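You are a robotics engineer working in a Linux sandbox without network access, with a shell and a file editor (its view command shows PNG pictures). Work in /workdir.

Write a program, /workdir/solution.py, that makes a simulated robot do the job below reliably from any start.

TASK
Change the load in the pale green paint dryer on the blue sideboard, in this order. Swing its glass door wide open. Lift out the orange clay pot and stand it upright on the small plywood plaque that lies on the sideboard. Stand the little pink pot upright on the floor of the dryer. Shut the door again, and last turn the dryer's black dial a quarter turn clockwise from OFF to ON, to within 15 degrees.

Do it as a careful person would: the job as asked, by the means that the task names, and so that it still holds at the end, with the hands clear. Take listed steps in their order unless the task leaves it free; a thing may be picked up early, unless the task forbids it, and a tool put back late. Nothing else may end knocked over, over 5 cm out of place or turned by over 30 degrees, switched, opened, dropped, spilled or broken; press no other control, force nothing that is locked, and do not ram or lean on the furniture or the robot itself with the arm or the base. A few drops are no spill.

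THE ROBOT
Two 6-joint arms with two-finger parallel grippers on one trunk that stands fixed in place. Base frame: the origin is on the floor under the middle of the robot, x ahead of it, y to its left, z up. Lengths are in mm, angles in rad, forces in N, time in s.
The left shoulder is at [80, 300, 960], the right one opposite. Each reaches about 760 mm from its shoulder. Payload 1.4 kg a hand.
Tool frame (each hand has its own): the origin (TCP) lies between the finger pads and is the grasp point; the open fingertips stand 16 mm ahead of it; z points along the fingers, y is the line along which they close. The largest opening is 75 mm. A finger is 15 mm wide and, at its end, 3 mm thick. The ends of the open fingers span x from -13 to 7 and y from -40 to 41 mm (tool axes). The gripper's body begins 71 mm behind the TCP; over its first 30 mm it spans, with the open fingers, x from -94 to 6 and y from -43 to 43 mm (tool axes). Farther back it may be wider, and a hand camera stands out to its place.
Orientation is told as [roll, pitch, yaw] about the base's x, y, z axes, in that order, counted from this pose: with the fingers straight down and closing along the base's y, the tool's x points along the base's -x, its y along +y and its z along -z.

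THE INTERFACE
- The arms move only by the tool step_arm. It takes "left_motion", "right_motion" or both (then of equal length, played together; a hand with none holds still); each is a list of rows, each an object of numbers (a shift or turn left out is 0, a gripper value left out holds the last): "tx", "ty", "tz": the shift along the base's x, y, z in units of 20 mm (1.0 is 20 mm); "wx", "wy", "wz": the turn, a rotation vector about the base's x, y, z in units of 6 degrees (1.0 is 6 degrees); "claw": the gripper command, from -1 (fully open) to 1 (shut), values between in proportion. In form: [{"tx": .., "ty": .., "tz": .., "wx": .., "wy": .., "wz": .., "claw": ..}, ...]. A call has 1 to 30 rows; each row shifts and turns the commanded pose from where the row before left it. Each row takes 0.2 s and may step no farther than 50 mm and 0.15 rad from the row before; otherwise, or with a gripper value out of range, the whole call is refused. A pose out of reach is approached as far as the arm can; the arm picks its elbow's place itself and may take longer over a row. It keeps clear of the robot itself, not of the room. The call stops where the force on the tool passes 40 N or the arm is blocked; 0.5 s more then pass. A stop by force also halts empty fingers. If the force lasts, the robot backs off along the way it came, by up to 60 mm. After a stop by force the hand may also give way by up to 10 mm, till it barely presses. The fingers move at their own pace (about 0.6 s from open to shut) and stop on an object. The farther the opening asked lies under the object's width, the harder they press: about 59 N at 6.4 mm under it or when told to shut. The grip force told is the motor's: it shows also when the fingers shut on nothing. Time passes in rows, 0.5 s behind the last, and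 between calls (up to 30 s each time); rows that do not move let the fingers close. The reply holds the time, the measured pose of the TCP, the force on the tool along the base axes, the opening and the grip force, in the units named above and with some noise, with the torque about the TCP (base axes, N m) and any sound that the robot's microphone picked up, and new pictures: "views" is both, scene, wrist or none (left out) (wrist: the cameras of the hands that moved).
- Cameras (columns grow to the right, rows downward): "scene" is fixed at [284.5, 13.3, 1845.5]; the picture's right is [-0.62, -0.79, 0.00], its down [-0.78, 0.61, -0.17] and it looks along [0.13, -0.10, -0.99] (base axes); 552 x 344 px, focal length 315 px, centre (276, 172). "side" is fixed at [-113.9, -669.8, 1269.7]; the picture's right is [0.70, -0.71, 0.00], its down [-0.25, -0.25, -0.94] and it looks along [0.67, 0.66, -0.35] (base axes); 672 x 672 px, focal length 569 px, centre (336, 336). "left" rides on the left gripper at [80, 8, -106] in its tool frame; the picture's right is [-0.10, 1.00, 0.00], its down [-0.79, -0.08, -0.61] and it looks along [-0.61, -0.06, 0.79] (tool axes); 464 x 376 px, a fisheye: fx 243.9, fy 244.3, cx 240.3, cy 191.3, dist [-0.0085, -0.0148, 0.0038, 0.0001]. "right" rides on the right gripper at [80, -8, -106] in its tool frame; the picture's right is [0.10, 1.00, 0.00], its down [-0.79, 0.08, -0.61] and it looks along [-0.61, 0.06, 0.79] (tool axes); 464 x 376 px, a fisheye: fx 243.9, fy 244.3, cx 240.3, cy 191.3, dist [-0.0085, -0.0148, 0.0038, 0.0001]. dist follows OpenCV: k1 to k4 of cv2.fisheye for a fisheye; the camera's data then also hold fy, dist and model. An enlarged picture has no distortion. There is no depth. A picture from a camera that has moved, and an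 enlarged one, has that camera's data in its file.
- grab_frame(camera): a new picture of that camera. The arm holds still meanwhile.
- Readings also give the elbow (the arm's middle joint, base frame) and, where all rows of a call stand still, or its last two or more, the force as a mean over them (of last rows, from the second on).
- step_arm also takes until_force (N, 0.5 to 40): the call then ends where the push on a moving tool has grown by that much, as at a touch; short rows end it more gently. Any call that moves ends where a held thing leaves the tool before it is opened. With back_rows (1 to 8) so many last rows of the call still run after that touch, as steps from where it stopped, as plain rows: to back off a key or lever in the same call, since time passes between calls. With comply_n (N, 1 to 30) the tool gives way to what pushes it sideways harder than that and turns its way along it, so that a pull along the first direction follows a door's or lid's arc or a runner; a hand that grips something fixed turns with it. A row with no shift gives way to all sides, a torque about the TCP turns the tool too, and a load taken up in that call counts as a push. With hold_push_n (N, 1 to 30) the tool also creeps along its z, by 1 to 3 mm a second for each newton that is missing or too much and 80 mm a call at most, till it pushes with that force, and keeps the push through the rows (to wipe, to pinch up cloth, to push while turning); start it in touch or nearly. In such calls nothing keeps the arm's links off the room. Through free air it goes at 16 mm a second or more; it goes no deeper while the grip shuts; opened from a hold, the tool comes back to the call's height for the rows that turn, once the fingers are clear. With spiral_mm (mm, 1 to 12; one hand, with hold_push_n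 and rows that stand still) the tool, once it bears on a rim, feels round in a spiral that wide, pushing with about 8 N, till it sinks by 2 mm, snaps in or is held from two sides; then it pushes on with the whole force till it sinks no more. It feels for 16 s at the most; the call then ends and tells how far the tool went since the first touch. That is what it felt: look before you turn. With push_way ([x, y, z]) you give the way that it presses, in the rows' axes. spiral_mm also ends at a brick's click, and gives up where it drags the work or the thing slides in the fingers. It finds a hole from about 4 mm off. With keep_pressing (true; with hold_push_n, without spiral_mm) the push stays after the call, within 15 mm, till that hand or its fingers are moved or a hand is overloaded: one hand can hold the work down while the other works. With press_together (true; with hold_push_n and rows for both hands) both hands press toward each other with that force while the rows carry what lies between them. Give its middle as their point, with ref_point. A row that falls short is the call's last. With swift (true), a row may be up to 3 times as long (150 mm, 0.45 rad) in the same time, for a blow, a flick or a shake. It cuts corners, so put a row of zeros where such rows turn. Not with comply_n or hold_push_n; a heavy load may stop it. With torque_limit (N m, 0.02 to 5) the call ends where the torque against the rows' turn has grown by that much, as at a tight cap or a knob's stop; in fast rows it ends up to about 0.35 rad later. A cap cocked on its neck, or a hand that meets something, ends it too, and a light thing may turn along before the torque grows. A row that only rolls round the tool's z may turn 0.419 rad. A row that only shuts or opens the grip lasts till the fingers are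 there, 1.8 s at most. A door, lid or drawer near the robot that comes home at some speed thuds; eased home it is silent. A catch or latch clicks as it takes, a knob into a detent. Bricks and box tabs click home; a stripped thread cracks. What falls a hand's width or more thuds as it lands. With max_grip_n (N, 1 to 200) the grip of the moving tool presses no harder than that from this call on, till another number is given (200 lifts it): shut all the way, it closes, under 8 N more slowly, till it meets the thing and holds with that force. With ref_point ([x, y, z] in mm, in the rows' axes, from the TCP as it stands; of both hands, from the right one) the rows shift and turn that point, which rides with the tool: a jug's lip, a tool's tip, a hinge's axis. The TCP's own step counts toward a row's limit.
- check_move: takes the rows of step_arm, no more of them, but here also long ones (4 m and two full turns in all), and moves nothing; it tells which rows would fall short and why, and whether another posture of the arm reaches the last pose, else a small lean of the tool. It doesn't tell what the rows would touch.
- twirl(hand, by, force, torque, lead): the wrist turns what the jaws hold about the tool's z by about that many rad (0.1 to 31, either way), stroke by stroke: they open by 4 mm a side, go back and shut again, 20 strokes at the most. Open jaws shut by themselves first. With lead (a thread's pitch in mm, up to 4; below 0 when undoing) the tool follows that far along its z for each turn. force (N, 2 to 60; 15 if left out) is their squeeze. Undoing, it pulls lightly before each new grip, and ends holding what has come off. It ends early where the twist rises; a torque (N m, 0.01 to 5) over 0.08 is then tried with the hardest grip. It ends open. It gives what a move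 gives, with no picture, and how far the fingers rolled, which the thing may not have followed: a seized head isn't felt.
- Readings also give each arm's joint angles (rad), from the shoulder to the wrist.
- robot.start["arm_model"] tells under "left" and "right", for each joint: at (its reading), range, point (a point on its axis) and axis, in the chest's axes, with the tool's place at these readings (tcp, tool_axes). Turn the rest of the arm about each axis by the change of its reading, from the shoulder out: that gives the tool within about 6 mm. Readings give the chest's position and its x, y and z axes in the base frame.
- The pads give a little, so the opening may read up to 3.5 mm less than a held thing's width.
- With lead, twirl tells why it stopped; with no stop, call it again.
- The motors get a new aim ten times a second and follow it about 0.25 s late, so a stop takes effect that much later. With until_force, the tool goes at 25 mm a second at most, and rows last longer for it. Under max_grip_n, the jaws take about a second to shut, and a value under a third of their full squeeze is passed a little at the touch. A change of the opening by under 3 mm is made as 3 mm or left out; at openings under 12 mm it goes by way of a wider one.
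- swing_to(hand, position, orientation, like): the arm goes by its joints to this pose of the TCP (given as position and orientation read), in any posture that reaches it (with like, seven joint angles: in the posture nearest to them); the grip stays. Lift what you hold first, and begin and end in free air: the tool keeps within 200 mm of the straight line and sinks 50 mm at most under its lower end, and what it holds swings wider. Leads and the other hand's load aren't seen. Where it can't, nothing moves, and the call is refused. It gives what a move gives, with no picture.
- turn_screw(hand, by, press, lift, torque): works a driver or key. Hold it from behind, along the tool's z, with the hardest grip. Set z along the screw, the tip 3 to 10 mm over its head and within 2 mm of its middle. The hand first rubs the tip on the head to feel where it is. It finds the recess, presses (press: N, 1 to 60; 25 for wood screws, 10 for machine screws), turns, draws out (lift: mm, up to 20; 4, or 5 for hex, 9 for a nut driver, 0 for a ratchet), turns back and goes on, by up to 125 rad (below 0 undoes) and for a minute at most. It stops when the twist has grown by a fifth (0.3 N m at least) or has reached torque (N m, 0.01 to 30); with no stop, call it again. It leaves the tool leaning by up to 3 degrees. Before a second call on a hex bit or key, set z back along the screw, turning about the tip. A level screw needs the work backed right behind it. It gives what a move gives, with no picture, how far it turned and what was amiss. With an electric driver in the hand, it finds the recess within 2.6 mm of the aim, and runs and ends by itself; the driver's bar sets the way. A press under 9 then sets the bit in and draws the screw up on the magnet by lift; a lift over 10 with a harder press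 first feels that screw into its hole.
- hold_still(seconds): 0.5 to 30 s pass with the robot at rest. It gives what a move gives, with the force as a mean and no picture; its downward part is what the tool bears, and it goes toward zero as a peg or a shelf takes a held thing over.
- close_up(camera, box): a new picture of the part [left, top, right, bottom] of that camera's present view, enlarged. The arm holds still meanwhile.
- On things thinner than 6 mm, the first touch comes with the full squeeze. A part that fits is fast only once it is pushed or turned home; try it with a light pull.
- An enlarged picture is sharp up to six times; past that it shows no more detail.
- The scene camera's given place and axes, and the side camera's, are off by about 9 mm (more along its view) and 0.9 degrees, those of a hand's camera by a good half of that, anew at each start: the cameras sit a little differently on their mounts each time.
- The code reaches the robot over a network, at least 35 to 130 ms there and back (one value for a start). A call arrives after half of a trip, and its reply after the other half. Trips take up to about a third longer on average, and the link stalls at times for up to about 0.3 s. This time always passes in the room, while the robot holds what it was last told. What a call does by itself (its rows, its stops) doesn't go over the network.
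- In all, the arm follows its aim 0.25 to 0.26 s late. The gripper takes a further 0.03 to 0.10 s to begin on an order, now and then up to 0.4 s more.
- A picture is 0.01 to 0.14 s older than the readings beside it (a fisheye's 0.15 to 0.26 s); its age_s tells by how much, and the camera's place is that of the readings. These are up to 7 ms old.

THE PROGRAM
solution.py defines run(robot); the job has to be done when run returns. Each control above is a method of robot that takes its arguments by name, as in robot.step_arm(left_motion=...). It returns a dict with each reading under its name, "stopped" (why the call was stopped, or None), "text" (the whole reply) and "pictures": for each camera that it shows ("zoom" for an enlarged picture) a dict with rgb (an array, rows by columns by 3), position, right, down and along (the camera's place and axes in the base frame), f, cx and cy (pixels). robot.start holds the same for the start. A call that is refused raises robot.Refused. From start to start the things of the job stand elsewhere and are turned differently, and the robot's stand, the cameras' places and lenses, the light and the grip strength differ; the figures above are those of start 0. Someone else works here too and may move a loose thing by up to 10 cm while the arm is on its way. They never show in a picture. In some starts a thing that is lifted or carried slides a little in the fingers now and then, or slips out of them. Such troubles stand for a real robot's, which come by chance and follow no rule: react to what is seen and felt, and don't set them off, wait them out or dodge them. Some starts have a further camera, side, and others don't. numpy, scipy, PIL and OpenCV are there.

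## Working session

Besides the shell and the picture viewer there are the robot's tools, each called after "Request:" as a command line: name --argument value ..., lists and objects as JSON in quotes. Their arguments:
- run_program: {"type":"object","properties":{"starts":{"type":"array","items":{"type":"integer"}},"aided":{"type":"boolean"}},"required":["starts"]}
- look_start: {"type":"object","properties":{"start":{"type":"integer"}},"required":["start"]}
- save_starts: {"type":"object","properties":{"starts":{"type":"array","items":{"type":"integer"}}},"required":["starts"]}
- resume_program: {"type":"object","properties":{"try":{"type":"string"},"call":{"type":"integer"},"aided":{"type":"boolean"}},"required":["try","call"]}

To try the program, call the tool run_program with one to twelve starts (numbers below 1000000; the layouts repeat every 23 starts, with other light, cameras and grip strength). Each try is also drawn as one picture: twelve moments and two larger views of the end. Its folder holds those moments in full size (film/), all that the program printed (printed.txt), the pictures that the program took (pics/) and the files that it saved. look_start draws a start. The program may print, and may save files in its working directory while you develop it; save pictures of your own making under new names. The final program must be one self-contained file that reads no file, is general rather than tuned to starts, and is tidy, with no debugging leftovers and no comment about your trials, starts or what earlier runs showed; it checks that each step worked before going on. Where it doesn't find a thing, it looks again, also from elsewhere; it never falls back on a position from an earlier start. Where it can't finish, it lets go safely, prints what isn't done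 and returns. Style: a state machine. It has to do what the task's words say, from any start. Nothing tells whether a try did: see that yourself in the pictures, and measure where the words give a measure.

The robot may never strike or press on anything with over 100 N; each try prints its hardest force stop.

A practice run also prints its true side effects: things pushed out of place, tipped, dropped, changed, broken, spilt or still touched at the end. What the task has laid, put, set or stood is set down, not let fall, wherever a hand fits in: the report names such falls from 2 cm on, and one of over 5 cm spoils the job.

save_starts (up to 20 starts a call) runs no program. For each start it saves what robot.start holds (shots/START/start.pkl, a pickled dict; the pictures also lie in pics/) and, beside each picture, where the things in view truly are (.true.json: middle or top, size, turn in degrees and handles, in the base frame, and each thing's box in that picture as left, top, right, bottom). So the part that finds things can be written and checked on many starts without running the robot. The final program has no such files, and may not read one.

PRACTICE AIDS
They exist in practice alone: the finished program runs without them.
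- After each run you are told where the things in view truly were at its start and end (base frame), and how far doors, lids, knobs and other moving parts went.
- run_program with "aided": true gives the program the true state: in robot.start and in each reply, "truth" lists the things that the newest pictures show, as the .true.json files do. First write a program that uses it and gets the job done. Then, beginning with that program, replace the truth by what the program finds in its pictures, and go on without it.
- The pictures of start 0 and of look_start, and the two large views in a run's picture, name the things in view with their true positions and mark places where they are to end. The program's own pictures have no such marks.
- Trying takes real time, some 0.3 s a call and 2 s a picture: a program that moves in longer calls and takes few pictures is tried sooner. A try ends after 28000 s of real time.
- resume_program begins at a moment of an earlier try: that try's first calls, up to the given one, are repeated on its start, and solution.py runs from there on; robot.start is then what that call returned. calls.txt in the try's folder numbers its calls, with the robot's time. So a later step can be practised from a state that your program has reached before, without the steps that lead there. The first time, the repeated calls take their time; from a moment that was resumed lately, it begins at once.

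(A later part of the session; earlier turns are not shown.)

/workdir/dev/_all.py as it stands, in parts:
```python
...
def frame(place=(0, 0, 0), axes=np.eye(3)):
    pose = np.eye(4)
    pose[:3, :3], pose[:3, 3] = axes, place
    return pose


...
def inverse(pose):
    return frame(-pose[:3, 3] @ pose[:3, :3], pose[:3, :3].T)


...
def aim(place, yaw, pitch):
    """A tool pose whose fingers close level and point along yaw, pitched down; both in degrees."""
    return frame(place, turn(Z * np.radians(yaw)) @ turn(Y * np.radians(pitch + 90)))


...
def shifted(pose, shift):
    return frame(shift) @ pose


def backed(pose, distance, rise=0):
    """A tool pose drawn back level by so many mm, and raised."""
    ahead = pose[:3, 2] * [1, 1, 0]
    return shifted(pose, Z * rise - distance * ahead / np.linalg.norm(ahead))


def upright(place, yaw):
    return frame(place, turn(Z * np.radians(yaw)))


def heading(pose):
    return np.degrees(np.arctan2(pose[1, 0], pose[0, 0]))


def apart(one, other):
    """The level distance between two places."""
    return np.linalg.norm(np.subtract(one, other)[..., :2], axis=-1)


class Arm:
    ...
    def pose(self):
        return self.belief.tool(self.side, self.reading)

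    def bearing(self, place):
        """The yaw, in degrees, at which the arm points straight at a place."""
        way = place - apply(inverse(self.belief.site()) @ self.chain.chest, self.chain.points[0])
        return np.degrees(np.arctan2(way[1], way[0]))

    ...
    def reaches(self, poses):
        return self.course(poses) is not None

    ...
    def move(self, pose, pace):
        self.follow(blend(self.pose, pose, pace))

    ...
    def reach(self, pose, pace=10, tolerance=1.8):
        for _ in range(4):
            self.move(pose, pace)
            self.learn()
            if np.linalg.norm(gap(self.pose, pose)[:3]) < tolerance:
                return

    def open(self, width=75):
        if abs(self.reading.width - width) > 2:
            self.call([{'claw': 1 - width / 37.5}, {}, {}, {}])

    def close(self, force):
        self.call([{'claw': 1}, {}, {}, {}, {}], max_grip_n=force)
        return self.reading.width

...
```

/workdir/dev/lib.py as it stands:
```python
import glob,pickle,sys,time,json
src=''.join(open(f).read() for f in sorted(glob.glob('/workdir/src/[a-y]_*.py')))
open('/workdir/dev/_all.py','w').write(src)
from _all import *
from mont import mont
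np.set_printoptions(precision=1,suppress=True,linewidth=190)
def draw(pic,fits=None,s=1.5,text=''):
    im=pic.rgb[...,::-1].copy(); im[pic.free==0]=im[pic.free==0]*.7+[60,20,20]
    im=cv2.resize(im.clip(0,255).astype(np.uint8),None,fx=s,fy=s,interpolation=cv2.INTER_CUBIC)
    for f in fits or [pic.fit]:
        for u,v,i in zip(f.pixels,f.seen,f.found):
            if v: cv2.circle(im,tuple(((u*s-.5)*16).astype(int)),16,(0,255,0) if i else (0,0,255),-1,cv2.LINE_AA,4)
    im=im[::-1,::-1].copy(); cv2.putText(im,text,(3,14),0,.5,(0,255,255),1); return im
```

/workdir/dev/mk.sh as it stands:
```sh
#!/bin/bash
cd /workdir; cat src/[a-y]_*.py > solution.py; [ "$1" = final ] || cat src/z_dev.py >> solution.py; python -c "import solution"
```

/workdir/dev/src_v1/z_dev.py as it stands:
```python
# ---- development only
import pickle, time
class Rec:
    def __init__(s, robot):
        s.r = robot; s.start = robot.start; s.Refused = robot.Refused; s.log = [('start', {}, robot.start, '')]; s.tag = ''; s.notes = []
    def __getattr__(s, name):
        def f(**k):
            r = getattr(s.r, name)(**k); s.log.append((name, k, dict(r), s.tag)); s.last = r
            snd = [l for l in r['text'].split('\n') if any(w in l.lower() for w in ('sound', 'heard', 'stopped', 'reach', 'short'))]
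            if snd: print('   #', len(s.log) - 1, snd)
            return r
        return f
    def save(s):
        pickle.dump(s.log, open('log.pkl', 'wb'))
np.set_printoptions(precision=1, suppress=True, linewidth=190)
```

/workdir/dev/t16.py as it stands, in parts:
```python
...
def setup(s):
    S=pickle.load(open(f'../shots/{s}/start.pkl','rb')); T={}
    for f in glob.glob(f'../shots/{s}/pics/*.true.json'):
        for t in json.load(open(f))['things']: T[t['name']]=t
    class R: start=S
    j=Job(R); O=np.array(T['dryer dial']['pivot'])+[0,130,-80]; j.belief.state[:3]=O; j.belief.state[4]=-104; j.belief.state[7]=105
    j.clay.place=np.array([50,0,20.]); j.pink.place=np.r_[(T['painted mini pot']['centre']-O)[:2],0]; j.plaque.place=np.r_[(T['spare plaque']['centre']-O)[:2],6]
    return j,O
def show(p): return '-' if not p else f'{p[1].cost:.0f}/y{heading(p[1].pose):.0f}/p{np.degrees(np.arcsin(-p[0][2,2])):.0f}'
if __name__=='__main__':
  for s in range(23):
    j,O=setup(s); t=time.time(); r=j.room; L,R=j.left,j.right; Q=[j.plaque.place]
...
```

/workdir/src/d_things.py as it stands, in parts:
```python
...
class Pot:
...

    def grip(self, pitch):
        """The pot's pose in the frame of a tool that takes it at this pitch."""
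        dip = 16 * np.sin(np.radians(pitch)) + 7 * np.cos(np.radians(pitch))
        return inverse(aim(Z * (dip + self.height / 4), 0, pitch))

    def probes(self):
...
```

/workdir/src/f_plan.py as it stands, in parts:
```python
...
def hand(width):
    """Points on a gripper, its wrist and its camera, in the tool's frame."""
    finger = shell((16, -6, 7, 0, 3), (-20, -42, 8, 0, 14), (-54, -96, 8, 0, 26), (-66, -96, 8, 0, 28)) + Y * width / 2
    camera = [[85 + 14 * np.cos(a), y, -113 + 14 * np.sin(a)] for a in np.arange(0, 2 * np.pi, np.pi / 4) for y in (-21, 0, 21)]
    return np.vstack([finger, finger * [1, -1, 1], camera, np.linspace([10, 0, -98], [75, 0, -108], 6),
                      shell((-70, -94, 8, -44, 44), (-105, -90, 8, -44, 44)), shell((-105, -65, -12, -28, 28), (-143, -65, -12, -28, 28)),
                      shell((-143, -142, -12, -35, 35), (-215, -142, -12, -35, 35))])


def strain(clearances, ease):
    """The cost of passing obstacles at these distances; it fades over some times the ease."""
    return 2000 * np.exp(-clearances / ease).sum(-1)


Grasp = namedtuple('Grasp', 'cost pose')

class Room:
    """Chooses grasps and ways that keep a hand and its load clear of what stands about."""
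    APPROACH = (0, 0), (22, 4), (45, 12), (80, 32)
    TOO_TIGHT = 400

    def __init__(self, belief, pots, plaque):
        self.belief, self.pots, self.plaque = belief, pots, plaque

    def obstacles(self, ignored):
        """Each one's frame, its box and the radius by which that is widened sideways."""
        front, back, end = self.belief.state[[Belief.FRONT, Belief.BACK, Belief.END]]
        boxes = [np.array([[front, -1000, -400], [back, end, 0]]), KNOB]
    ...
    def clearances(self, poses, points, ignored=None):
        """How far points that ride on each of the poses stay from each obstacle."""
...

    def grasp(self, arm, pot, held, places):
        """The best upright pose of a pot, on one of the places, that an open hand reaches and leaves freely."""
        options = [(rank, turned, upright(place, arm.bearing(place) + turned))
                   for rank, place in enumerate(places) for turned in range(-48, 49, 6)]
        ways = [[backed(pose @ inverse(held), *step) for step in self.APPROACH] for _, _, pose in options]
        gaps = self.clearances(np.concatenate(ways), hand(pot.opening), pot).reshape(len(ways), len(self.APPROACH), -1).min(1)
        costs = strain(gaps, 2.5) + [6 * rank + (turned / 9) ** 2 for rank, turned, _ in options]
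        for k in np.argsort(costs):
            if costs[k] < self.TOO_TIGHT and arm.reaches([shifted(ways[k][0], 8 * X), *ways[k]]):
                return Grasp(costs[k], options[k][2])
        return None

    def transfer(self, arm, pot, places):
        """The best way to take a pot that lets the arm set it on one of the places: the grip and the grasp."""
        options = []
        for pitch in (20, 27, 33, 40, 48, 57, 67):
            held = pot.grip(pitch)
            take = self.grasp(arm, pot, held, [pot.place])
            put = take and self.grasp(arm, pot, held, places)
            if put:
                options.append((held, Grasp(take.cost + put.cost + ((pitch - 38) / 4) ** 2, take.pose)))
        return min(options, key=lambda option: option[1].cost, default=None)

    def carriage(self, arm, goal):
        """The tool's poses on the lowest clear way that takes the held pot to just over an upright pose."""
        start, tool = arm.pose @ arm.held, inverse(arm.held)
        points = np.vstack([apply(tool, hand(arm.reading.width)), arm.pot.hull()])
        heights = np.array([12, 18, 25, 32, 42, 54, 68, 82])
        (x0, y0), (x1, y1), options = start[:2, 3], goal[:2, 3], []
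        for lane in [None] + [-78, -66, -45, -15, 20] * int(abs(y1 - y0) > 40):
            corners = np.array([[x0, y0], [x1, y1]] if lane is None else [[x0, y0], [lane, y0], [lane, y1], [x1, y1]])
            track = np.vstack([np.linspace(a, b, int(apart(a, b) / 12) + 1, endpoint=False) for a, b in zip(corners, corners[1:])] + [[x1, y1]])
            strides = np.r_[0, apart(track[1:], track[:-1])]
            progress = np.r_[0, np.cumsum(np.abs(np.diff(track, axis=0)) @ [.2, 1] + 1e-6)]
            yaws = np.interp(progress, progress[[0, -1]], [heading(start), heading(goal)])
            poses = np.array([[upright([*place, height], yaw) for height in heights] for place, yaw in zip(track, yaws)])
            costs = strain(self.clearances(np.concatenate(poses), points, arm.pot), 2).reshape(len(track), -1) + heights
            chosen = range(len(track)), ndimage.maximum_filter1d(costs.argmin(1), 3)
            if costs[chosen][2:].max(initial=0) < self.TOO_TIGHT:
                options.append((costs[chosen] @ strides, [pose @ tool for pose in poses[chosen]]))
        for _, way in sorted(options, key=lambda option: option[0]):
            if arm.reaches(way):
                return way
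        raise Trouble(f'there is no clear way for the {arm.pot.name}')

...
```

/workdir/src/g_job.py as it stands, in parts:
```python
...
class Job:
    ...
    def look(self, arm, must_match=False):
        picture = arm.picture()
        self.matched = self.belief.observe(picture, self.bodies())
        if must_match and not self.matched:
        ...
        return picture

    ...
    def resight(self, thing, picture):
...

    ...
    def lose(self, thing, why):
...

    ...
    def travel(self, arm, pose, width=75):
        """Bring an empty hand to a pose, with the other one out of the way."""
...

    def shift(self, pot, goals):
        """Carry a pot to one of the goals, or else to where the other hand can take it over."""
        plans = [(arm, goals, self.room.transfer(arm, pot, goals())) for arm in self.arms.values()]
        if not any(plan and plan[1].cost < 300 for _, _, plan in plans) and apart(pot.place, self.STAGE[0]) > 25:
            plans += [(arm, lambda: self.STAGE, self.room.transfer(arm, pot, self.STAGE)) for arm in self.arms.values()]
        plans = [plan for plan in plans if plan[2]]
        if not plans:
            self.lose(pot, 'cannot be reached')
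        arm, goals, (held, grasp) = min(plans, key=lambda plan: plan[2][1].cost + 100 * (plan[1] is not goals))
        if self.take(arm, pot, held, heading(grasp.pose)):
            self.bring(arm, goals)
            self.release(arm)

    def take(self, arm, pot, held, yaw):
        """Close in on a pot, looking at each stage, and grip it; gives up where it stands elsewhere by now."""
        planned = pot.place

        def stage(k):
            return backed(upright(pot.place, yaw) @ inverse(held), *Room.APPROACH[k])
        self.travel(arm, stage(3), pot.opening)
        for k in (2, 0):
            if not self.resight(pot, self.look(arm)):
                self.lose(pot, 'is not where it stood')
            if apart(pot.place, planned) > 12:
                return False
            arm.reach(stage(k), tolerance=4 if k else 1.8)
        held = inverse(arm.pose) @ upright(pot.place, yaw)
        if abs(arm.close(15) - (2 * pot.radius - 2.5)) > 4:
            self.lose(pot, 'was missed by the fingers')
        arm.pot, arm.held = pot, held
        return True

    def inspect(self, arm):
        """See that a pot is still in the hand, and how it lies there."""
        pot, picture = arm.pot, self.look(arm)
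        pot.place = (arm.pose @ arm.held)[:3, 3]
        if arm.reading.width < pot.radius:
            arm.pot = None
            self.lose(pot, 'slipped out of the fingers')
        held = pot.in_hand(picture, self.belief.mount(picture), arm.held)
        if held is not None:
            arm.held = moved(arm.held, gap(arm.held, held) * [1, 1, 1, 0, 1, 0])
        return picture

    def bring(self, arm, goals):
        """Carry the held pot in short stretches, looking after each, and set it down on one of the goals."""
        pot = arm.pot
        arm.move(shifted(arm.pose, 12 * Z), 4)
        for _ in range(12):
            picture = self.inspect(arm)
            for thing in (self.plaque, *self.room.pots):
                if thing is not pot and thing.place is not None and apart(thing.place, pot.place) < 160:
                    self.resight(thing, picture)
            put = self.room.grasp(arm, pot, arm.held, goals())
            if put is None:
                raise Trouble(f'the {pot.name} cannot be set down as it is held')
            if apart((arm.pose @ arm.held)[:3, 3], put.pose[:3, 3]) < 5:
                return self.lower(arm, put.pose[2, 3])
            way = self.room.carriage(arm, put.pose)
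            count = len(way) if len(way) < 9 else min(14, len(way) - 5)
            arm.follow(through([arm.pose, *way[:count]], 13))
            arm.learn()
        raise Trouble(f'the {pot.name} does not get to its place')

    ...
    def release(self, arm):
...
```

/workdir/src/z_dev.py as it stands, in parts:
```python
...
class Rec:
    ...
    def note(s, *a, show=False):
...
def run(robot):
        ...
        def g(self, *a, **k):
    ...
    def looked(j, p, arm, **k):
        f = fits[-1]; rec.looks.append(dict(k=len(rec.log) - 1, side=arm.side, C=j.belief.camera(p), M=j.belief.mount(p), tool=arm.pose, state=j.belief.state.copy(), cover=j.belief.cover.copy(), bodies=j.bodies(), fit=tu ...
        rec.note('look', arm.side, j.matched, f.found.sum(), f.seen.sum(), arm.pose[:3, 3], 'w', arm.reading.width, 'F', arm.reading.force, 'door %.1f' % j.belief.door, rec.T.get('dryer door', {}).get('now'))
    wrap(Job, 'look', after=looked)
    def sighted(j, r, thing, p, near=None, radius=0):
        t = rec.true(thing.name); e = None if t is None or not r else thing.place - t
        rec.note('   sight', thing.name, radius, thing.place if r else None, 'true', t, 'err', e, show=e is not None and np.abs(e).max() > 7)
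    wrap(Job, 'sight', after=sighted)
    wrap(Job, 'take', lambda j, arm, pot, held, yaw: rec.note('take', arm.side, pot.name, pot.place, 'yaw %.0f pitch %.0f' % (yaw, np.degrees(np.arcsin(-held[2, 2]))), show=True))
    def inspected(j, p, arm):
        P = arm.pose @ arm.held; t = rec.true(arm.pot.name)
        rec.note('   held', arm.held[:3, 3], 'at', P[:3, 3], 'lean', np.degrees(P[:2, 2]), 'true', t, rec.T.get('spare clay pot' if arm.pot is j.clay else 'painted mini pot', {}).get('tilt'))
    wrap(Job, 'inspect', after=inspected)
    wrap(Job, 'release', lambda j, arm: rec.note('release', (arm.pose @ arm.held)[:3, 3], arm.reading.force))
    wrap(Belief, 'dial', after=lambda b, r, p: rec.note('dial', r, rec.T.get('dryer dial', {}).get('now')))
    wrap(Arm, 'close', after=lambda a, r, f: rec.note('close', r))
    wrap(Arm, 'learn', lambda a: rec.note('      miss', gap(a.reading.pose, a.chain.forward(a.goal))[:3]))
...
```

View /workdir/dev/a.png

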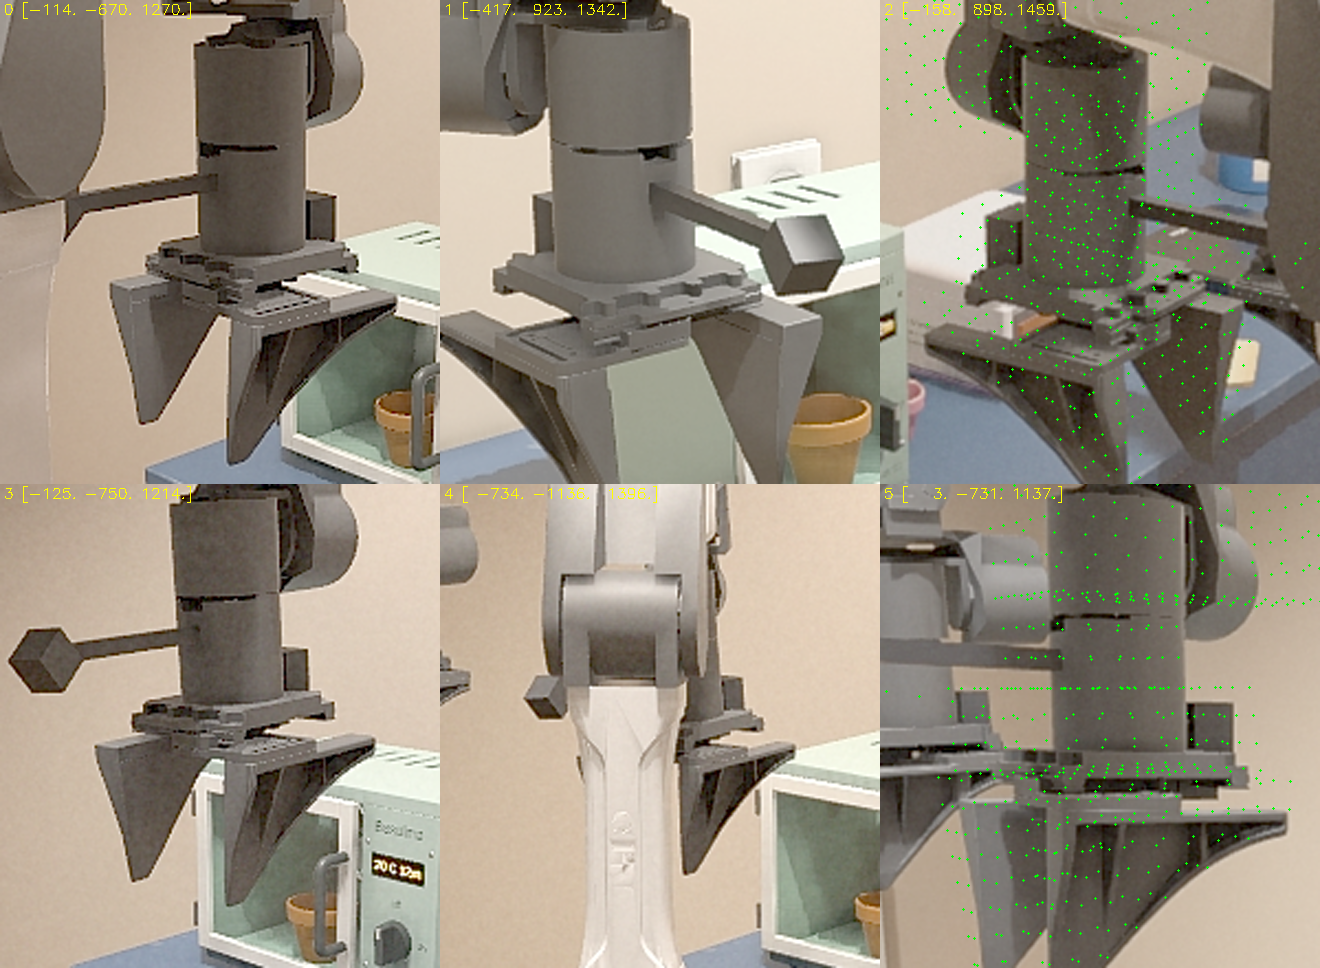

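```bash
cd /workdir; python - <<'E'
def sub(f,a,b):
    s=open(f).read(); assert s.count(a)==1,(f,a,s.count(a)); open(f,'w').write(s.replace(a,b))
sub('src/d_things.py','''    def grip(self, pitch):
        """The pot's pose in the frame of a tool that takes it at this pitch."""
        dip = 16 * np.sin(np.radians(pitch)) + 7 * np.cos(np.radians(pitch))
        return inverse(aim(Z * (dip + self.height / 4), 0, pitch))
''','''    def grip(self, pitch, rise, roll):
        """The pot's pose in the frame of a tool that takes it at this pitch, so much higher and so far rolled."""
        dip = 16 * np.sin(np.radians(pitch)) + 7 * np.cos(np.radians(pitch))
        return inverse(aim(Z * (dip + self.height / 4 + rise), 0, pitch) @ upright([0, 0, 0], roll))
''')
sub('src/f_plan.py','np.linspace([10, 0, -98], [75, 0, -108], 6)','np.linspace([0, 0, -122], [75, 0, -112], 6)')
sub('src/f_plan.py','''        for pitch in (20, 27, 33, 40, 48, 57, 67):
            held = pot.grip(pitch)
            take = self.grasp(arm, pot, held, [pot.place])
            put = take and self.grasp(arm, pot, held, places)
            if put:
                options.append((held, Grasp(take.cost + put.cost + ((pitch - 38) / 4) ** 2, take.pose)))
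''','''        for rise, roll, extra in ((0, 0, 0), (8, 0, 50), (8, 9, 90), (8, -9, 90), (8, 16, 150), (8, -16, 150)):
            for pitch in (27, 33, 40, 48, 57, 67) * all(grasp.cost > extra + 40 for _, grasp in options):
                held = pot.grip(pitch, rise, roll)
                take = self.grasp(arm, pot, held, [pot.place])
                put = take and self.grasp(arm, pot, held, places)
                if put:
                    options.append((held, Grasp(take.cost + put.cost + extra + ((pitch - 38) / 4) ** 2, take.pose)))
''')
sub('dev/t16.py',"/p{np.degrees(np.arcsin(-p[0][2,2])):.0f}'","/p{np.degrees(np.arcsin(-p[0][2,2])):.0f}/h{inverse(p[0])[2,3]:.0f}/r{np.degrees(np.arcsin(p[0][1,2])):.0f}'")
E
cd dev; python t16.py; cat > t17.py <<'E'
from t16 import *
for s in (5,11):
    j,O=setup(s); r=j.room; R=j.right; j.clay.place=j.plaque.place; P=j.pink.place
    for roll in (0,9,16):
      for pitch in (33,37,40,48):
        held=j.pink.grip(pitch,8,roll); row=[]
        for yaw in range(-3,50,7):
            way=[backed(upright(P,yaw)@inverse(held),*st) for st in Room.APPROACH]; g=r.clearances(way,hand(j.pink.opening),j.pink).min(0)
            row.append(f"{'*' if R.reaches([shifted(way[0],8*X)]+way) else ' '}{g[0]:2.0f}/{g[1:7].min():2.0f}/{min(99,g[9]):2.0f}")
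        print(s,roll,pitch,*row)
E
python t17.py
```

```text
0 [640.   0.] [ -32. -244.] [ -56. -412.] 71/y7/p27/h28/r0 - 68/y-13/p27/h28/r0 16/y28/p40/h30/r0 | 92/y6/p27/h32/r0 - 71/y6/p40/h26/r0 92/y-31/p27/h32/r0 4s
1 [590. 100.] [  -7. -275.] [ -41. -464.] 79/y11/p27/h28/r0 - 62/y-1/p33/h29/r0 17/y33/p40/h30/r0 | 111/y13/p27/h32/r0 129/y-24/p27/h32/r0 71/y13/p40/h26/r0 90/y-25/p27/h32/r0 3s
2 [640. 100.] [  75. -242.] [ -48. -502.] - - 62/y0/p33/h29/r0 16/y30/p40/h30/r0 | - - 85/y2/p40/h26/r0 89/y-23/p27/h32/r0 4s
3 [640.   0.] [ -12. -282.] [ -56. -489.] 71/y7/p27/h28/r0 - 68/y-13/p27/h28/r0 16/y28/p40/h30/r0 | 92/y2/p27/h32/r0 - 71/y2/p40/h26/r0 92/y-31/p27/h32/r0 5s
4 [640.   0.] [ -23. -229.] [ -23. -436.] 71/y7/p27/h28/r0 - 68/y-13/p27/h28/r0 16/y28/p40/h30/r0 | 92/y7/p27/h32/r0 - 72/y7/p33/h25/r0 92/y-31/p27/h32/r0 4s
5 [640.  50.] [  91. -231.] [ -32. -379.] - - 63/y-4/p33/h29/r0 16/y26/p40/h30/r0 | - - 203/y16/p33/h33/r8 90/y-27/p27/h32/r0 3s
6 [640.  50.] [  35. -248.] [ -23. -431.] - - 63/y-4/p33/h29/r0 16/y26/p40/h30/r0 | - - 72/y9/p40/h26/r0 90/y-27/p27/h32/r0 4s
7 [640.  50.] [ -68. -280.] [ -66. -390.] - - 63/y-4/p33/h29/r0 16/y26/p40/h30/r0 | - - 71/y8/p40/h26/r0 90/y-27/p27/h32/r0 8s
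8 [640.  50.] [  37. -245.] [ -67. -490.] - - 63/y-4/p33/h29/r0 16/y26/p40/h30/r0 | - - 75/y4/p40/h26/r0 90/y-27/p27/h32/r0 4s
9 [590. 100.] [ -67. -261.] [ -64. -457.] 79/y11/p27/h28/r0 - 62/y-1/p33/h29/r0 17/y33/p40/h30/r0 | 111/y17/p27/h32/r0 90/y-45/p27/h32/r0 71/y17/p40/h26/r0 90/y-25/p27/h32/r0 3s
10 [640.  50.] [ -67. -279.] [ -36. -373.] - - 63/y-4/p33/h29/r0 18/y26/p40/h30/r0 | - - 74/y8/p40/h26/r0 90/y-27/p27/h32/r0 8s
11 [590. 100.] [  25. -217.] [ -63. -333.] 79/y11/p27/h28/r0 66/y-13/p27/h28/r0 62/y-1/p33/h29/r0 17/y33/p40/h30/r0 | - - 543/y12/p33/h33/r13 90/y-25/p27/h32/r0 2s
12 [590.  50.] [ -64. -198.] [ -28. -425.] 70/y1/p33/h29/r0 - 66/y1/p33/h29/r0 16/y29/p40/h30/r0 | 95/y18/p27/h32/r0 94/y-32/p27/h32/r0 71/y18/p40/h26/r0 90/y-30/p27/h32/r0 3s
13 [640.  50.] [  -7. -243.] [ -44. -524.] - - 63/y-4/p33/h29/r0 16/y26/p40/h30/r0 | - - 73/y17/p33/h25/r0 90/y-27/p27/h32/r0 6s
14 [640.  50.] [ -67. -339.] [ -63. -450.] - - 63/y-4/p33/h29/r0 16/y26/p40/h30/r0 | - - 71/y1/p40/h26/r0 90/y-27/p27/h32/r0 8s
15 [590. 100.] [ -78. -210.] [ -33. -349.] 79/y11/p27/h28/r0 - 62/y-1/p33/h29/r0 17/y33/p40/h30/r0 | 111/y23/p27/h32/r0 90/y-42/p27/h32/r0 71/y23/p40/h26/r0 90/y-25/p27/h32/r0 3s
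16 [640.  50.] [ -57. -167.] [ -38. -462.] - - 63/y-4/p33/h29/r0 16/y26/p40/h30/r0 | 338/y19/p27/h24/r0 100/y-15/p27/h32/r0 71/y19/p40/h26/r0 90/y-27/p27/h32/r0 5s
17 [640.   0.] [ -14. -272.] [ -42. -441.] 71/y7/p27/h28/r0 - 68/y-13/p27/h28/r0 16/y28/p40/h30/r0 | 92/y3/p27/h32/r0 - 71/y3/p40/h26/r0 92/y-31/p27/h32/r0 4s
18 [640.  50.] [  -6. -281.] [ -39. -376.] - - 63/y-4/p33/h29/r0 16/y26/p40/h30/r0 | - - 80/y-11/p40/h26/r0 90/y-27/p27/h32/r0 7s
19 [640.   0.] [  16. -275.] [ -77. -497.] 71/y7/p27/h28/r0 - 68/y-13/p27/h28/r0 16/y28/p40/h30/r0 | 118/y2/p33/h25/r0 - 71/y2/p40/h26/r0 92/y-31/p27/h32/r0 4s
20 [640. 100.] [ -72. -130.] [ -54. -294.] - - 62/y0/p33/h29/r0 20/y24/p40/h30/r0 | - 89/y-33/p27/h32/r0 72/y22/p40/h26/r0 89/y-23/p27/h32/r0 5s
21 [640.  50.] [ -78. -168.] [ -35. -502.] - - 63/y-4/p33/h29/r0 16/y26/p40/h30/r0 | - 90/y-40/p27/h32/r0 71/y20/p40/h26/r0 90/y-27/p27/h32/r0 5s
22 [640.   0.] [  44. -268.] [ -61. -425.] 71/y7/p27/h28/r0 - 68/y-13/p27/h28/r0 16/y28/p40/h30/r0 | 348/y3/p33/h33/r0 - 71/y3/p40/h26/r0 92/y-31/p27/h32/r0 4s
5 0 33 * 9/ 0/64 * 9/ 2/53 * 9/ 4/43 * 9/ 5/34 * 9/ 6/28 * 9/ 9/ 6   9/12/ 0   9/16/ 0
5 0 37 *18/ 0/65 *18/ 2/55 *18/ 2/46 *18/ 2/38 *18/ 3/28  18/ 5/ 6  18/ 8/ 0  18/11/ 0
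5 0 40  18/ 0/66  18/ 1/57  18/ 1/48  18/ 1/41  18/ 1/28  18/ 2/ 6  18/ 4/ 0  18/ 7/ 0
5 0 48  18/ 0/70  18/ 0/62  18/ 0/54  18/ 0/48  18/ 0/28  18/ 0/ 6  18/ 0/ 0  18/ 0/ 0
5 9 33 * 7/ 0/65 * 7/ 6/53 * 7/13/40 * 7/18/29 * 7/19/23 * 7/20/18   7/22/ 0   7/24/ 0
5 9 37 *14/ 0/65 *14/ 5/54 *14/13/42 *14/16/32  14/16/27  14/16/18  14/17/ 0  14/19/ 0
5 9 40  14/ 0/66  14/ 5/55  14/12/44  14/14/35  14/13/30  14/13/18  14/13/ 0  14/14/ 0
5 9 48  15/ 0/69  15/ 5/59  15/11/50  15/ 9/42  15/ 6/38  15/ 4/20  15/ 3/ 0  15/ 3/ 0
5 16 33 * 7/ 0/64 * 7/ 6/53 * 7/13/39 * 7/20/25 * 7/23/18 * 7/23/17   7/23/ 5   7/24/ 0
5 16 37 *11/ 0/65 *11/ 6/54 *11/12/41 *11/19/29  11/24/22  11/23/21  11/23/ 5  11/24/ 0
5 16 40  11/ 0/66  11/ 5/55  11/12/43  11/18/31  11/24/25  11/22/25  11/21/ 5  11/21/ 0
5 16 48  12/ 0/69  12/ 5/58  12/10/48  12/16/38  12/17/34  12/14/30  12/11/10  12/10/ 0
11 0 33 *12/ 0/29 *12/ 0/20 *10/ 0/11 * 9/ 0/ 6 * 9/ 0/ 6 * 9/ 0/ 0 * 9/ 4/ 0 * 9/10/ 0
11 0 37 *18/ 0/30 *18/ 0/22 *18/ 0/14 *18/ 0/10 *18/ 0/ 9 *18/ 0/ 0 *18/ 0/ 0 *18/ 4/ 0
11 0 40 *18/ 0/31 *18/ 0/23 *18/ 0/16 *18/ 0/13 *18/ 0/11 *18/ 0/ 0 *18/ 0/ 0 *18/ 1/ 0
11 0 48 *18/ 0/35 *18/ 0/28 *18/ 0/23 *18/ 0/17 *18/ 0/14 *18/ 0/ 0 *18/ 0/ 0 *18/ 0/ 0
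11 9 33 *13/ 0/29 *12/ 0/20 *10/ 2/ 8 * 8/ 4/ 2 * 7/ 5/ 0 * 7/ 6/ 1 * 7/ 8/ 0 * 7/10/ 0
11 9 37 *14/ 0/31 *14/ 0/21 *14/ 1/11 *14/ 2/ 3 *14/ 2/ 2 *14/ 2/ 3 *14/ 3/ 0 *14/ 5/ 0
11 9 40 *14/ 0/31 *14/ 0/22 *14/ 0/12 *14/ 0/ 6 *14/ 0/ 5 *14/ 0/ 5 *14/ 0/ 0 *14/ 0/ 0
11 9 48 *15/ 0/34 *15/ 0/25 *15/ 0/18 *15/ 0/13 *15/ 0/ 9 *15/ 0/ 9 *15/ 0/ 0 *15/ 0/ 0
11 16 33 *10/ 0/29 *10/ 2/20 *10/ 5/10 * 9/ 9/ 0 * 7/ 9/ 0 * 7/ 9/ 0 * 7/ 9/ 1 * 7/10/ 0
11 16 37 *11/ 0/30 *11/ 0/21 *11/ 5/10 *11/ 8/ 2 *11/10/ 0 *11/ 9/ 0 *11/ 9/ 1 *11/10/ 0
11 16 40 *11/ 0/31 *11/ 0/23 *11/ 3/12 *11/ 7/ 3 *11/10/ 0 *11/ 8/ 1 *11/ 7/ 1 *11/ 7/ 0
11 16 48 *12/ 0/34 *12/ 0/25 *12/ 1/15 *12/ 3/10 *12/ 3/ 6 *12/ 0/ 6 *12/ 0/ 3 *12/ 0/ 0
```

```bash
cd /workdir; python - <<'E'
def sub(f,a,b):
    s=open(f).read(); assert s.count(a)==1,(f,a,s.count(a)); open(f,'w').write(s.replace(a,b))
sub('src/f_plan.py',"namedtuple('Grasp', 'cost pose')","namedtuple('Grasp', 'cost pose held approach')")
sub('src/f_plan.py',"    APPROACH = (0, 0), (22, 4), (45, 12), (80, 32)\n","    LEVEL = (0, 0), (22, 4), (45, 12), (80, 32)\n    STEEP = (0, 0), (12, 16), (30, 34), (65, 55)\n")
s=open('src/f_plan.py').read()
a=s.index('    def grasp(self'); b=s.index('    def carriage(')
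s=s[:a]+'''    def grasp(self, arm, pot, held, places, approach):
        """The best upright pose of a pot, on one of the places, that an open hand reaches and leaves freely."""
        options = [(rank, turned, upright(place, arm.bearing(place) + turned))
                   for rank, place in enumerate(places) for turned in range(-48, 49, 6)]
        ways = [[backed(pose @ inverse(held), *step) for step in ((0, 8), *approach)] for _, _, pose in options]
        gaps = self.clearances(np.concatenate(ways), hand(pot.opening), pot).reshape(len(ways), len(ways[0]), -1).min(1)
        costs = strain(gaps, 2.5) + [6 * rank + (turned / 9) ** 2 for rank, turned, _ in options]
        for k in np.argsort(costs):
            if costs[k] < self.TOO_TIGHT and arm.reaches([shifted(ways[k][0], 8 * X), *ways[k]]):
                return Grasp(costs[k], options[k][2], held, approach)
        return None

    def transfer(self, arm, pot, places):
        """The best grasp of a pot that lets the arm set it on one of the places, or None."""
        options = []
        for rise, roll, approach, extra in ((0, 0, self.LEVEL, 0), (7, 0, self.LEVEL, 80), (0, 0, self.STEEP, 80),
                                            *((7, roll, self.STEEP, 60 + 8 * abs(roll)) for roll in (9, -9, 16, -16))):
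            if any(option.cost < extra + 60 for option in options):
                break
            for pitch in (27, 32, 37, 42, 49, 57, 67):
                take = self.grasp(arm, pot, pot.grip(pitch, rise, roll), [pot.place], approach)
                put = take and self.grasp(arm, pot, take.held, places, self.LEVEL)
                if put:
                    options.append(take._replace(cost=take.cost + put.cost + extra + ((pitch - 38) / 4) ** 2))
        return min(options, key=lambda option: option.cost, default=None)

'''+s[b:]
s=s.replace('[12, 18, 25, 32, 42, 54, 68, 82]','[12, 18, 26, 29, 33, 42, 54, 68, 82]')
open('src/f_plan.py','w').write(s)
s=open('src/g_job.py').read()
a=s.index('    def shift(self'); b=s.index('    def inspect(')
s=s[:a]+'''    def shift(self, pot, goals):
        """Carry a pot to one of the goals, or else to where the other hand can take it over."""
        plans = []
        for targets, extra in ((goals, 0), (lambda: self.STAGE, 120 if apart(pot.place, self.STAGE[0]) > 35 else 1000)):
            for arm in sorted(self.arms.values(), key=lambda arm: abs(arm.bearing(pot.place))):
                grasp = None if any(cost < extra + 100 for cost, *_ in plans) else self.room.transfer(arm, pot, targets())
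                if grasp:
                    plans.append((grasp.cost + extra, arm, grasp, targets))
        if not plans:
            self.lose(pot, 'cannot be reached')
        _, arm, grasp, targets = min(plans, key=lambda plan: plan[0])
        if self.take(arm, pot, grasp):
            self.bring(arm, targets)
            self.release(arm)

    def take(self, arm, pot, grasp):
        """Close in on a pot, looking at each stage, and grip it; gives up where it stands elsewhere by now."""
        def stage(k):
            return backed(frame(pot.place, grasp.pose[:3, :3]) @ inverse(grasp.held), *grasp.approach[k])
        self.travel(arm, stage(3), pot.opening)
        for k in (2, 0):
            if not self.resight(pot, self.look(arm)):
                self.lose(pot, 'is not where it stood')
            if apart(pot.place, grasp.pose[:3, 3]) > 12:
                return False
            arm.reach(stage(k), tolerance=4 if k else 1.8)
        if abs(arm.close(15) - (2 * pot.radius - 2.5)) > 4:
            self.lose(pot, 'was missed by the fingers')
        arm.pot, arm.held = pot, inverse(arm.pose) @ frame(pot.place, grasp.pose[:3, :3])
        return True

'''+s[b:]
s=s.replace("arm.move(shifted(arm.pose, 12 * Z), 4)","arm.reach(shifted(arm.pose, 8 * Z), 4, 4)")
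s=s.replace("self.room.grasp(arm, pot, arm.held, goals())","self.room.grasp(arm, pot, arm.held, goals(), Room.LEVEL)").replace("Room.APPROACH","Room.LEVEL")
open('src/g_job.py','w').write(s)
sub('src/z_dev.py',"lambda j, arm, pot, held, yaw: rec.note('take', arm.side, pot.name, pot.place, 'yaw %.0f pitch %.0f' % (yaw, np.degrees(np.arcsin(-held[2, 2]))), show=True))",
 "lambda j, arm, pot, p: rec.note('take', arm.side, pot.name, pot.place, f'{p.cost:.0f}/y{heading(p.pose):.0f}/p{np.degrees(np.arcsin(-p.held[2,2])):.0f}/h{inverse(p.held)[2,3]:.0f}/r{np.degrees(np.arcsin(p.held[1,2])):.0f}/a{p.approach[1][1]}', show=True))")
s=open('dev/t16.py').read(); a=s.index('def show'); b=s.index("if __name")
open('dev/t16.py','w').write(s[:a]+"def show(p): return '-' if not p else f'{p.cost:.0f}/y{heading(p.pose):.0f}/p{np.degrees(np.arcsin(-p.held[2,2])):.0f}/h{inverse(p.held)[2,3]:.0f}/r{np.degrees(np.arcsin(p.held[1,2])):.0f}/a{p.approach[1][1]}'\n"+s[b:].replace('range(23)','(0,1,2,5,11,12,20)'))
E
dev/mk.sh; cd dev; python t16.py
```

```text
0 [640.   0.] [ -32. -244.] [ -56. -412.] 161/y1/p27/h28/r0/a4 - 161/y-1/p27/h28/r0/a4 16/y28/p37/h29/r0/a4 | 230/y6/p27/h31/r0/a4 - 71/y6/p37/h25/r0/a4 221/y-31/p27/h31/r0/a4 8s
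1 [590. 100.] [  -7. -275.] [ -41. -464.] 298/y17/p27/h28/r0/a4 - 154/y-1/p27/h28/r0/a4 17/y33/p37/h29/r0/a4 | 313/y13/p27/h24/r0/a4 259/y-24/p27/h31/r0/a4 71/y13/p37/h25/r0/a4 220/y-25/p27/h31/r0/a4 10s
2 [640. 100.] [  75. -242.] [ -48. -502.] - - 149/y0/p27/h28/r0/a4 16/y30/p37/h29/r0/a4 | - - 78/y32/p37/h25/r0/a4 220/y-23/p27/h31/r0/a4 6s
5 [640.  50.] [  91. -231.] [ -32. -379.] - - 161/y-10/p27/h28/r0/a4 16/y26/p37/h29/r0/a4 | - - 161/y16/p37/h32/r7/a16 223/y-27/p32/h25/r0/a4 5s
11 [590. 100.] [  25. -217.] [ -63. -333.] 298/y17/p27/h28/r0/a4 155/y-1/p27/h28/r0/a4 154/y-1/p27/h28/r0/a4 17/y33/p37/h29/r0/a4 | - - 341/y24/p37/h32/r13/a16 220/y-25/p27/h31/r0/a4 5s
12 [590.  50.] [ -64. -198.] [ -28. -425.] 162/y1/p27/h28/r0/a4 - 155/y1/p27/h28/r0/a4 16/y29/p37/h29/r0/a4 | 227/y18/p27/h31/r0/a4 228/y-32/p27/h31/r0/a4 71/y18/p37/h25/r0/a4 224/y-30/p27/h31/r0/a4 7s
20 [640. 100.] [ -72. -130.] [ -54. -294.] - - 149/y0/p27/h28/r0/a4 20/y24/p42/h30/r0/a4 | - 220/y-33/p27/h31/r0/a4 71/y28/p37/h25/r0/a4 219/y-23/p27/h31/r0/a4 9s
```

```bash
cd /workdir; sed -i 's/if any(option.cost < extra + 60 for option in options):/if any(option.cost < 2.2 * extra for option in options):/' src/f_plan.py; sed -i 's/any(cost < extra + 100 for cost/any(cost < extra + 150 for cost/' src/g_job.py; dev/mk.sh
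```

```text
(no output)
```

Request:
run_program --starts '[0,5,11]' --aided true

```text
start 0: the program ran to its end; ended at 109 s after 67 calls; force stops 0; side effects: none; picture: runs/010_start0/film.png
truly, at the start (base frame, mm): dryer door middle [632.0, 4.0, 906.0], turned to 0.0 degrees (shut 0.0, open 110.0); spare clay pot middle [690.0, 0.0, 848.0], turned 90.0 degrees; spare plaque middle [584.0, -412.0, 803.0], turned -54.0 degrees; painted mini pot middle [608.0, -244.0, 820.0], turned 17.0 degrees; dryer dial middle [631.0, -130.0, 880.0], turned to 0.0 degrees (shut 0.0, open 90.0)
truly, at the end (base frame, mm): dryer door middle [632.0, 4.0, 906.0], turned to 0.0 degrees (shut 0.0, open 110.0); spare clay pot middle [690.0, 0.0, 848.0], turned 90.0 degrees; spare plaque middle [584.0, -412.0, 803.0], turned -54.0 degrees; painted mini pot middle [608.0, -244.0, 820.0], turned 17.0 degrees; paint dryer top [710.0, 5.0, 820.0], turned 90.0 degrees; dryer dial middle [631.0, -130.0, 880.0], turned to 0.0 degrees (shut 0.0, open 90.0)
truly, parts that move: dryer door turns from 0 (shut) to 110 (open) degrees: 0 at the start, 0 to 0 on the way, 0 at the end; dryer dial turns from 0 (shut) to 90 (open) degrees: 0 at the start, 0 to 0 on the way, 0 at the end
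Trouble: there is no clear way for the right hand
Trouble: there is no clear way for the right hand
Trouble: there is no clear way for the right hand
Trouble: there is no clear way for the right hand
Trouble: there is no clear way for the right hand
Trouble: there is no clear way for the right hand
Trouble: there is no clear way for the right hand
Trouble: there is no clear way for the right hand
Trouble: there is no clear way for the right hand
Trouble: there is no clear way for the right hand
Trouble: there is no clear way for the right hand
Not done: open the door, stand the orange pot on the plaque, stand the pink pot in the dryer, shut the door, turn the dial
calls 68 time 109.1

start 5: the program ran to its end; ended at 107 s after 67 calls; force stops 0; side effects: none; picture: runs/010_start5/film.png
truly, at the start (base frame, mm): dryer door middle [632.0, 54.0, 906.0], turned to 0.0 degrees (shut 0.0, open 110.0); spare clay pot middle [690.0, 50.0, 848.0], turned 90.0 degrees; spare plaque middle [608.0, -329.0, 803.0], turned 101.0 degrees; painted mini pot middle [731.0, -181.0, 820.0], turned -154.0 degrees; paint dryer top [710.0, 55.0, 820.0], turned 90.0 degrees; dryer dial middle [631.0, -80.0, 880.0], turned to 0.0 degrees (shut 0.0, open 90.0)
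truly, at the end (base frame, mm): dryer door middle [632.0, 54.0, 906.0], turned to 0.0 degrees (shut 0.0, open 110.0); spare clay pot middle [690.0, 50.0, 848.0], turned 90.0 degrees; spare plaque middle [608.0, -329.0, 803.0], turned 101.0 degrees; painted mini pot middle [731.0, -181.0, 820.0], turned -154.0 degrees; dryer dial middle [631.0, -80.0, 880.0], turned to 0.0 degrees (shut 0.0, open 90.0)
truly, parts that move: dryer door turns from 0 (shut) to 110 (open) degrees: 0 at the start, 0 to 0 on the way, 0 at the end; dryer dial turns from 0 (shut) to 90 (open) degrees: 0 at the start, 0 to 0 on the way, 0 at the end
Trouble: there is no clear way for the right hand
Trouble: there is no clear way for the right hand
Trouble: there is no clear way for the right hand
Trouble: there is no clear way for the right hand
Trouble: there is no clear way for the right hand
Trouble: there is no clear way for the right hand
Trouble: there is no clear way for the right hand
Trouble: there is no clear way for the right hand
Trouble: there is no clear way for the right hand
Trouble: there is no clear way for the right hand
Trouble: there is no clear way for the right hand
Not done: open the door, stand the orange pot on the plaque, stand the pink pot in the dryer, shut the door, turn the dial
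calls 68 time 107.3

start 11: the program ran to its end; ended at 292 s after 134 calls; force stops 0; side effects: none; picture: runs/010_start11/film.png
truly, at the start (base frame, mm): dryer door middle [582.0, 104.0, 906.0], turned to 0.0 degrees (shut 0.0, open 110.0); spare clay pot middle [640.0, 100.0, 848.0], turned 90.0 degrees; spare plaque middle [527.0, -233.0, 803.0], turned -165.0 degrees; painted mini pot middle [615.0, -117.0, 820.0], turned -87.0 degrees; paint dryer top [660.0, 105.0, 820.0], turned 90.0 degrees; dryer dial middle [581.0, -30.0, 880.0], turned to 0.0 degrees (shut 0.0, open 90.0)
truly, at the end (base frame, mm): dryer door middle [582.0, 104.0, 906.0], turned to 0.0 degrees (shut 0.0, open 110.0); spare clay pot middle [533.0, -234.0, 834.0], turned 43.0 degrees; spare plaque middle [527.0, -233.0, 803.0], turned -165.0 degrees; painted mini pot middle [645.0, 106.0, 840.0], turned -72.0 degrees; paint dryer top [660.0, 105.0, 820.0], turned 90.0 degrees; dryer dial middle [581.0, -30.0, 880.0], turned to 0.0 degrees (shut 0.0, open 90.0); lamp start key middle [680.0, -380.0, 902.0], slid to -0.0 (shut 0.0, open 3.0)
truly, parts that move: dryer door turns from 0 (shut) to 110 (open) degrees: 0 at the start, 0 to 105.4 on the way, 0 at the end; dryer dial turns from 0 (shut) to 90 (open) degrees: 0 at the start, 0 to 0 on the way, 0 at the end; lamp start key slides from 0 (shut) to 3 (open) mm: -0 at the start, -0 to -0 on the way, -0 at the end; lamp tray slides from 0 (shut) to 115 (open) mm: 0 at the start, 0 to 0 on the way, 0 at the end; dryer fan turns from 0 (shut) to 360 (open) degrees: 0 at the start, 0 to 0 on the way, 0 at the end; left sideboard door turns from 0 (shut) to 108 (open) degrees: 0 at the start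, 0 to 0 on the way, 0 at the end; top sideboard drawer slides from 0 (shut) to 348 (open) mm: 0 at the start, 0 to 0 on the way, 0 at the end; kitchen scale tare button slides from 0 (shut) to 2 (open) mm: -0 at the start, -0 to -0 on the way, -0 at the end
[24 59s] take left orange pot [47.4  0.5 20.3] 129/y-1/p27/h28/r0/a4
[46 98s] take right pink pot [  28.9 -217.2    1.9] 307/y24/p37/h32/r13/a16
[67 143s] take left pink pot [-54.7 -19.4   0.2] 220/y-25/p32/h25/r0/a4
Trouble: the door is not shut
Trouble: there is no clear way for the left hand
Trouble: there is no clear way for the left hand
Trouble: there is no clear way for the left hand
Trouble: there is no clear way for the left hand
Trouble: there is no clear way for the left hand
Trouble: there is no clear way for the left hand
Trouble: there is no clear way for the left hand
Trouble: there is no clear way for the left hand
Trouble: there is no clear way for the left hand
Trouble: there is no clear way for the left hand
Not done: shut the door, turn the dial
calls 135 time 292.3
```

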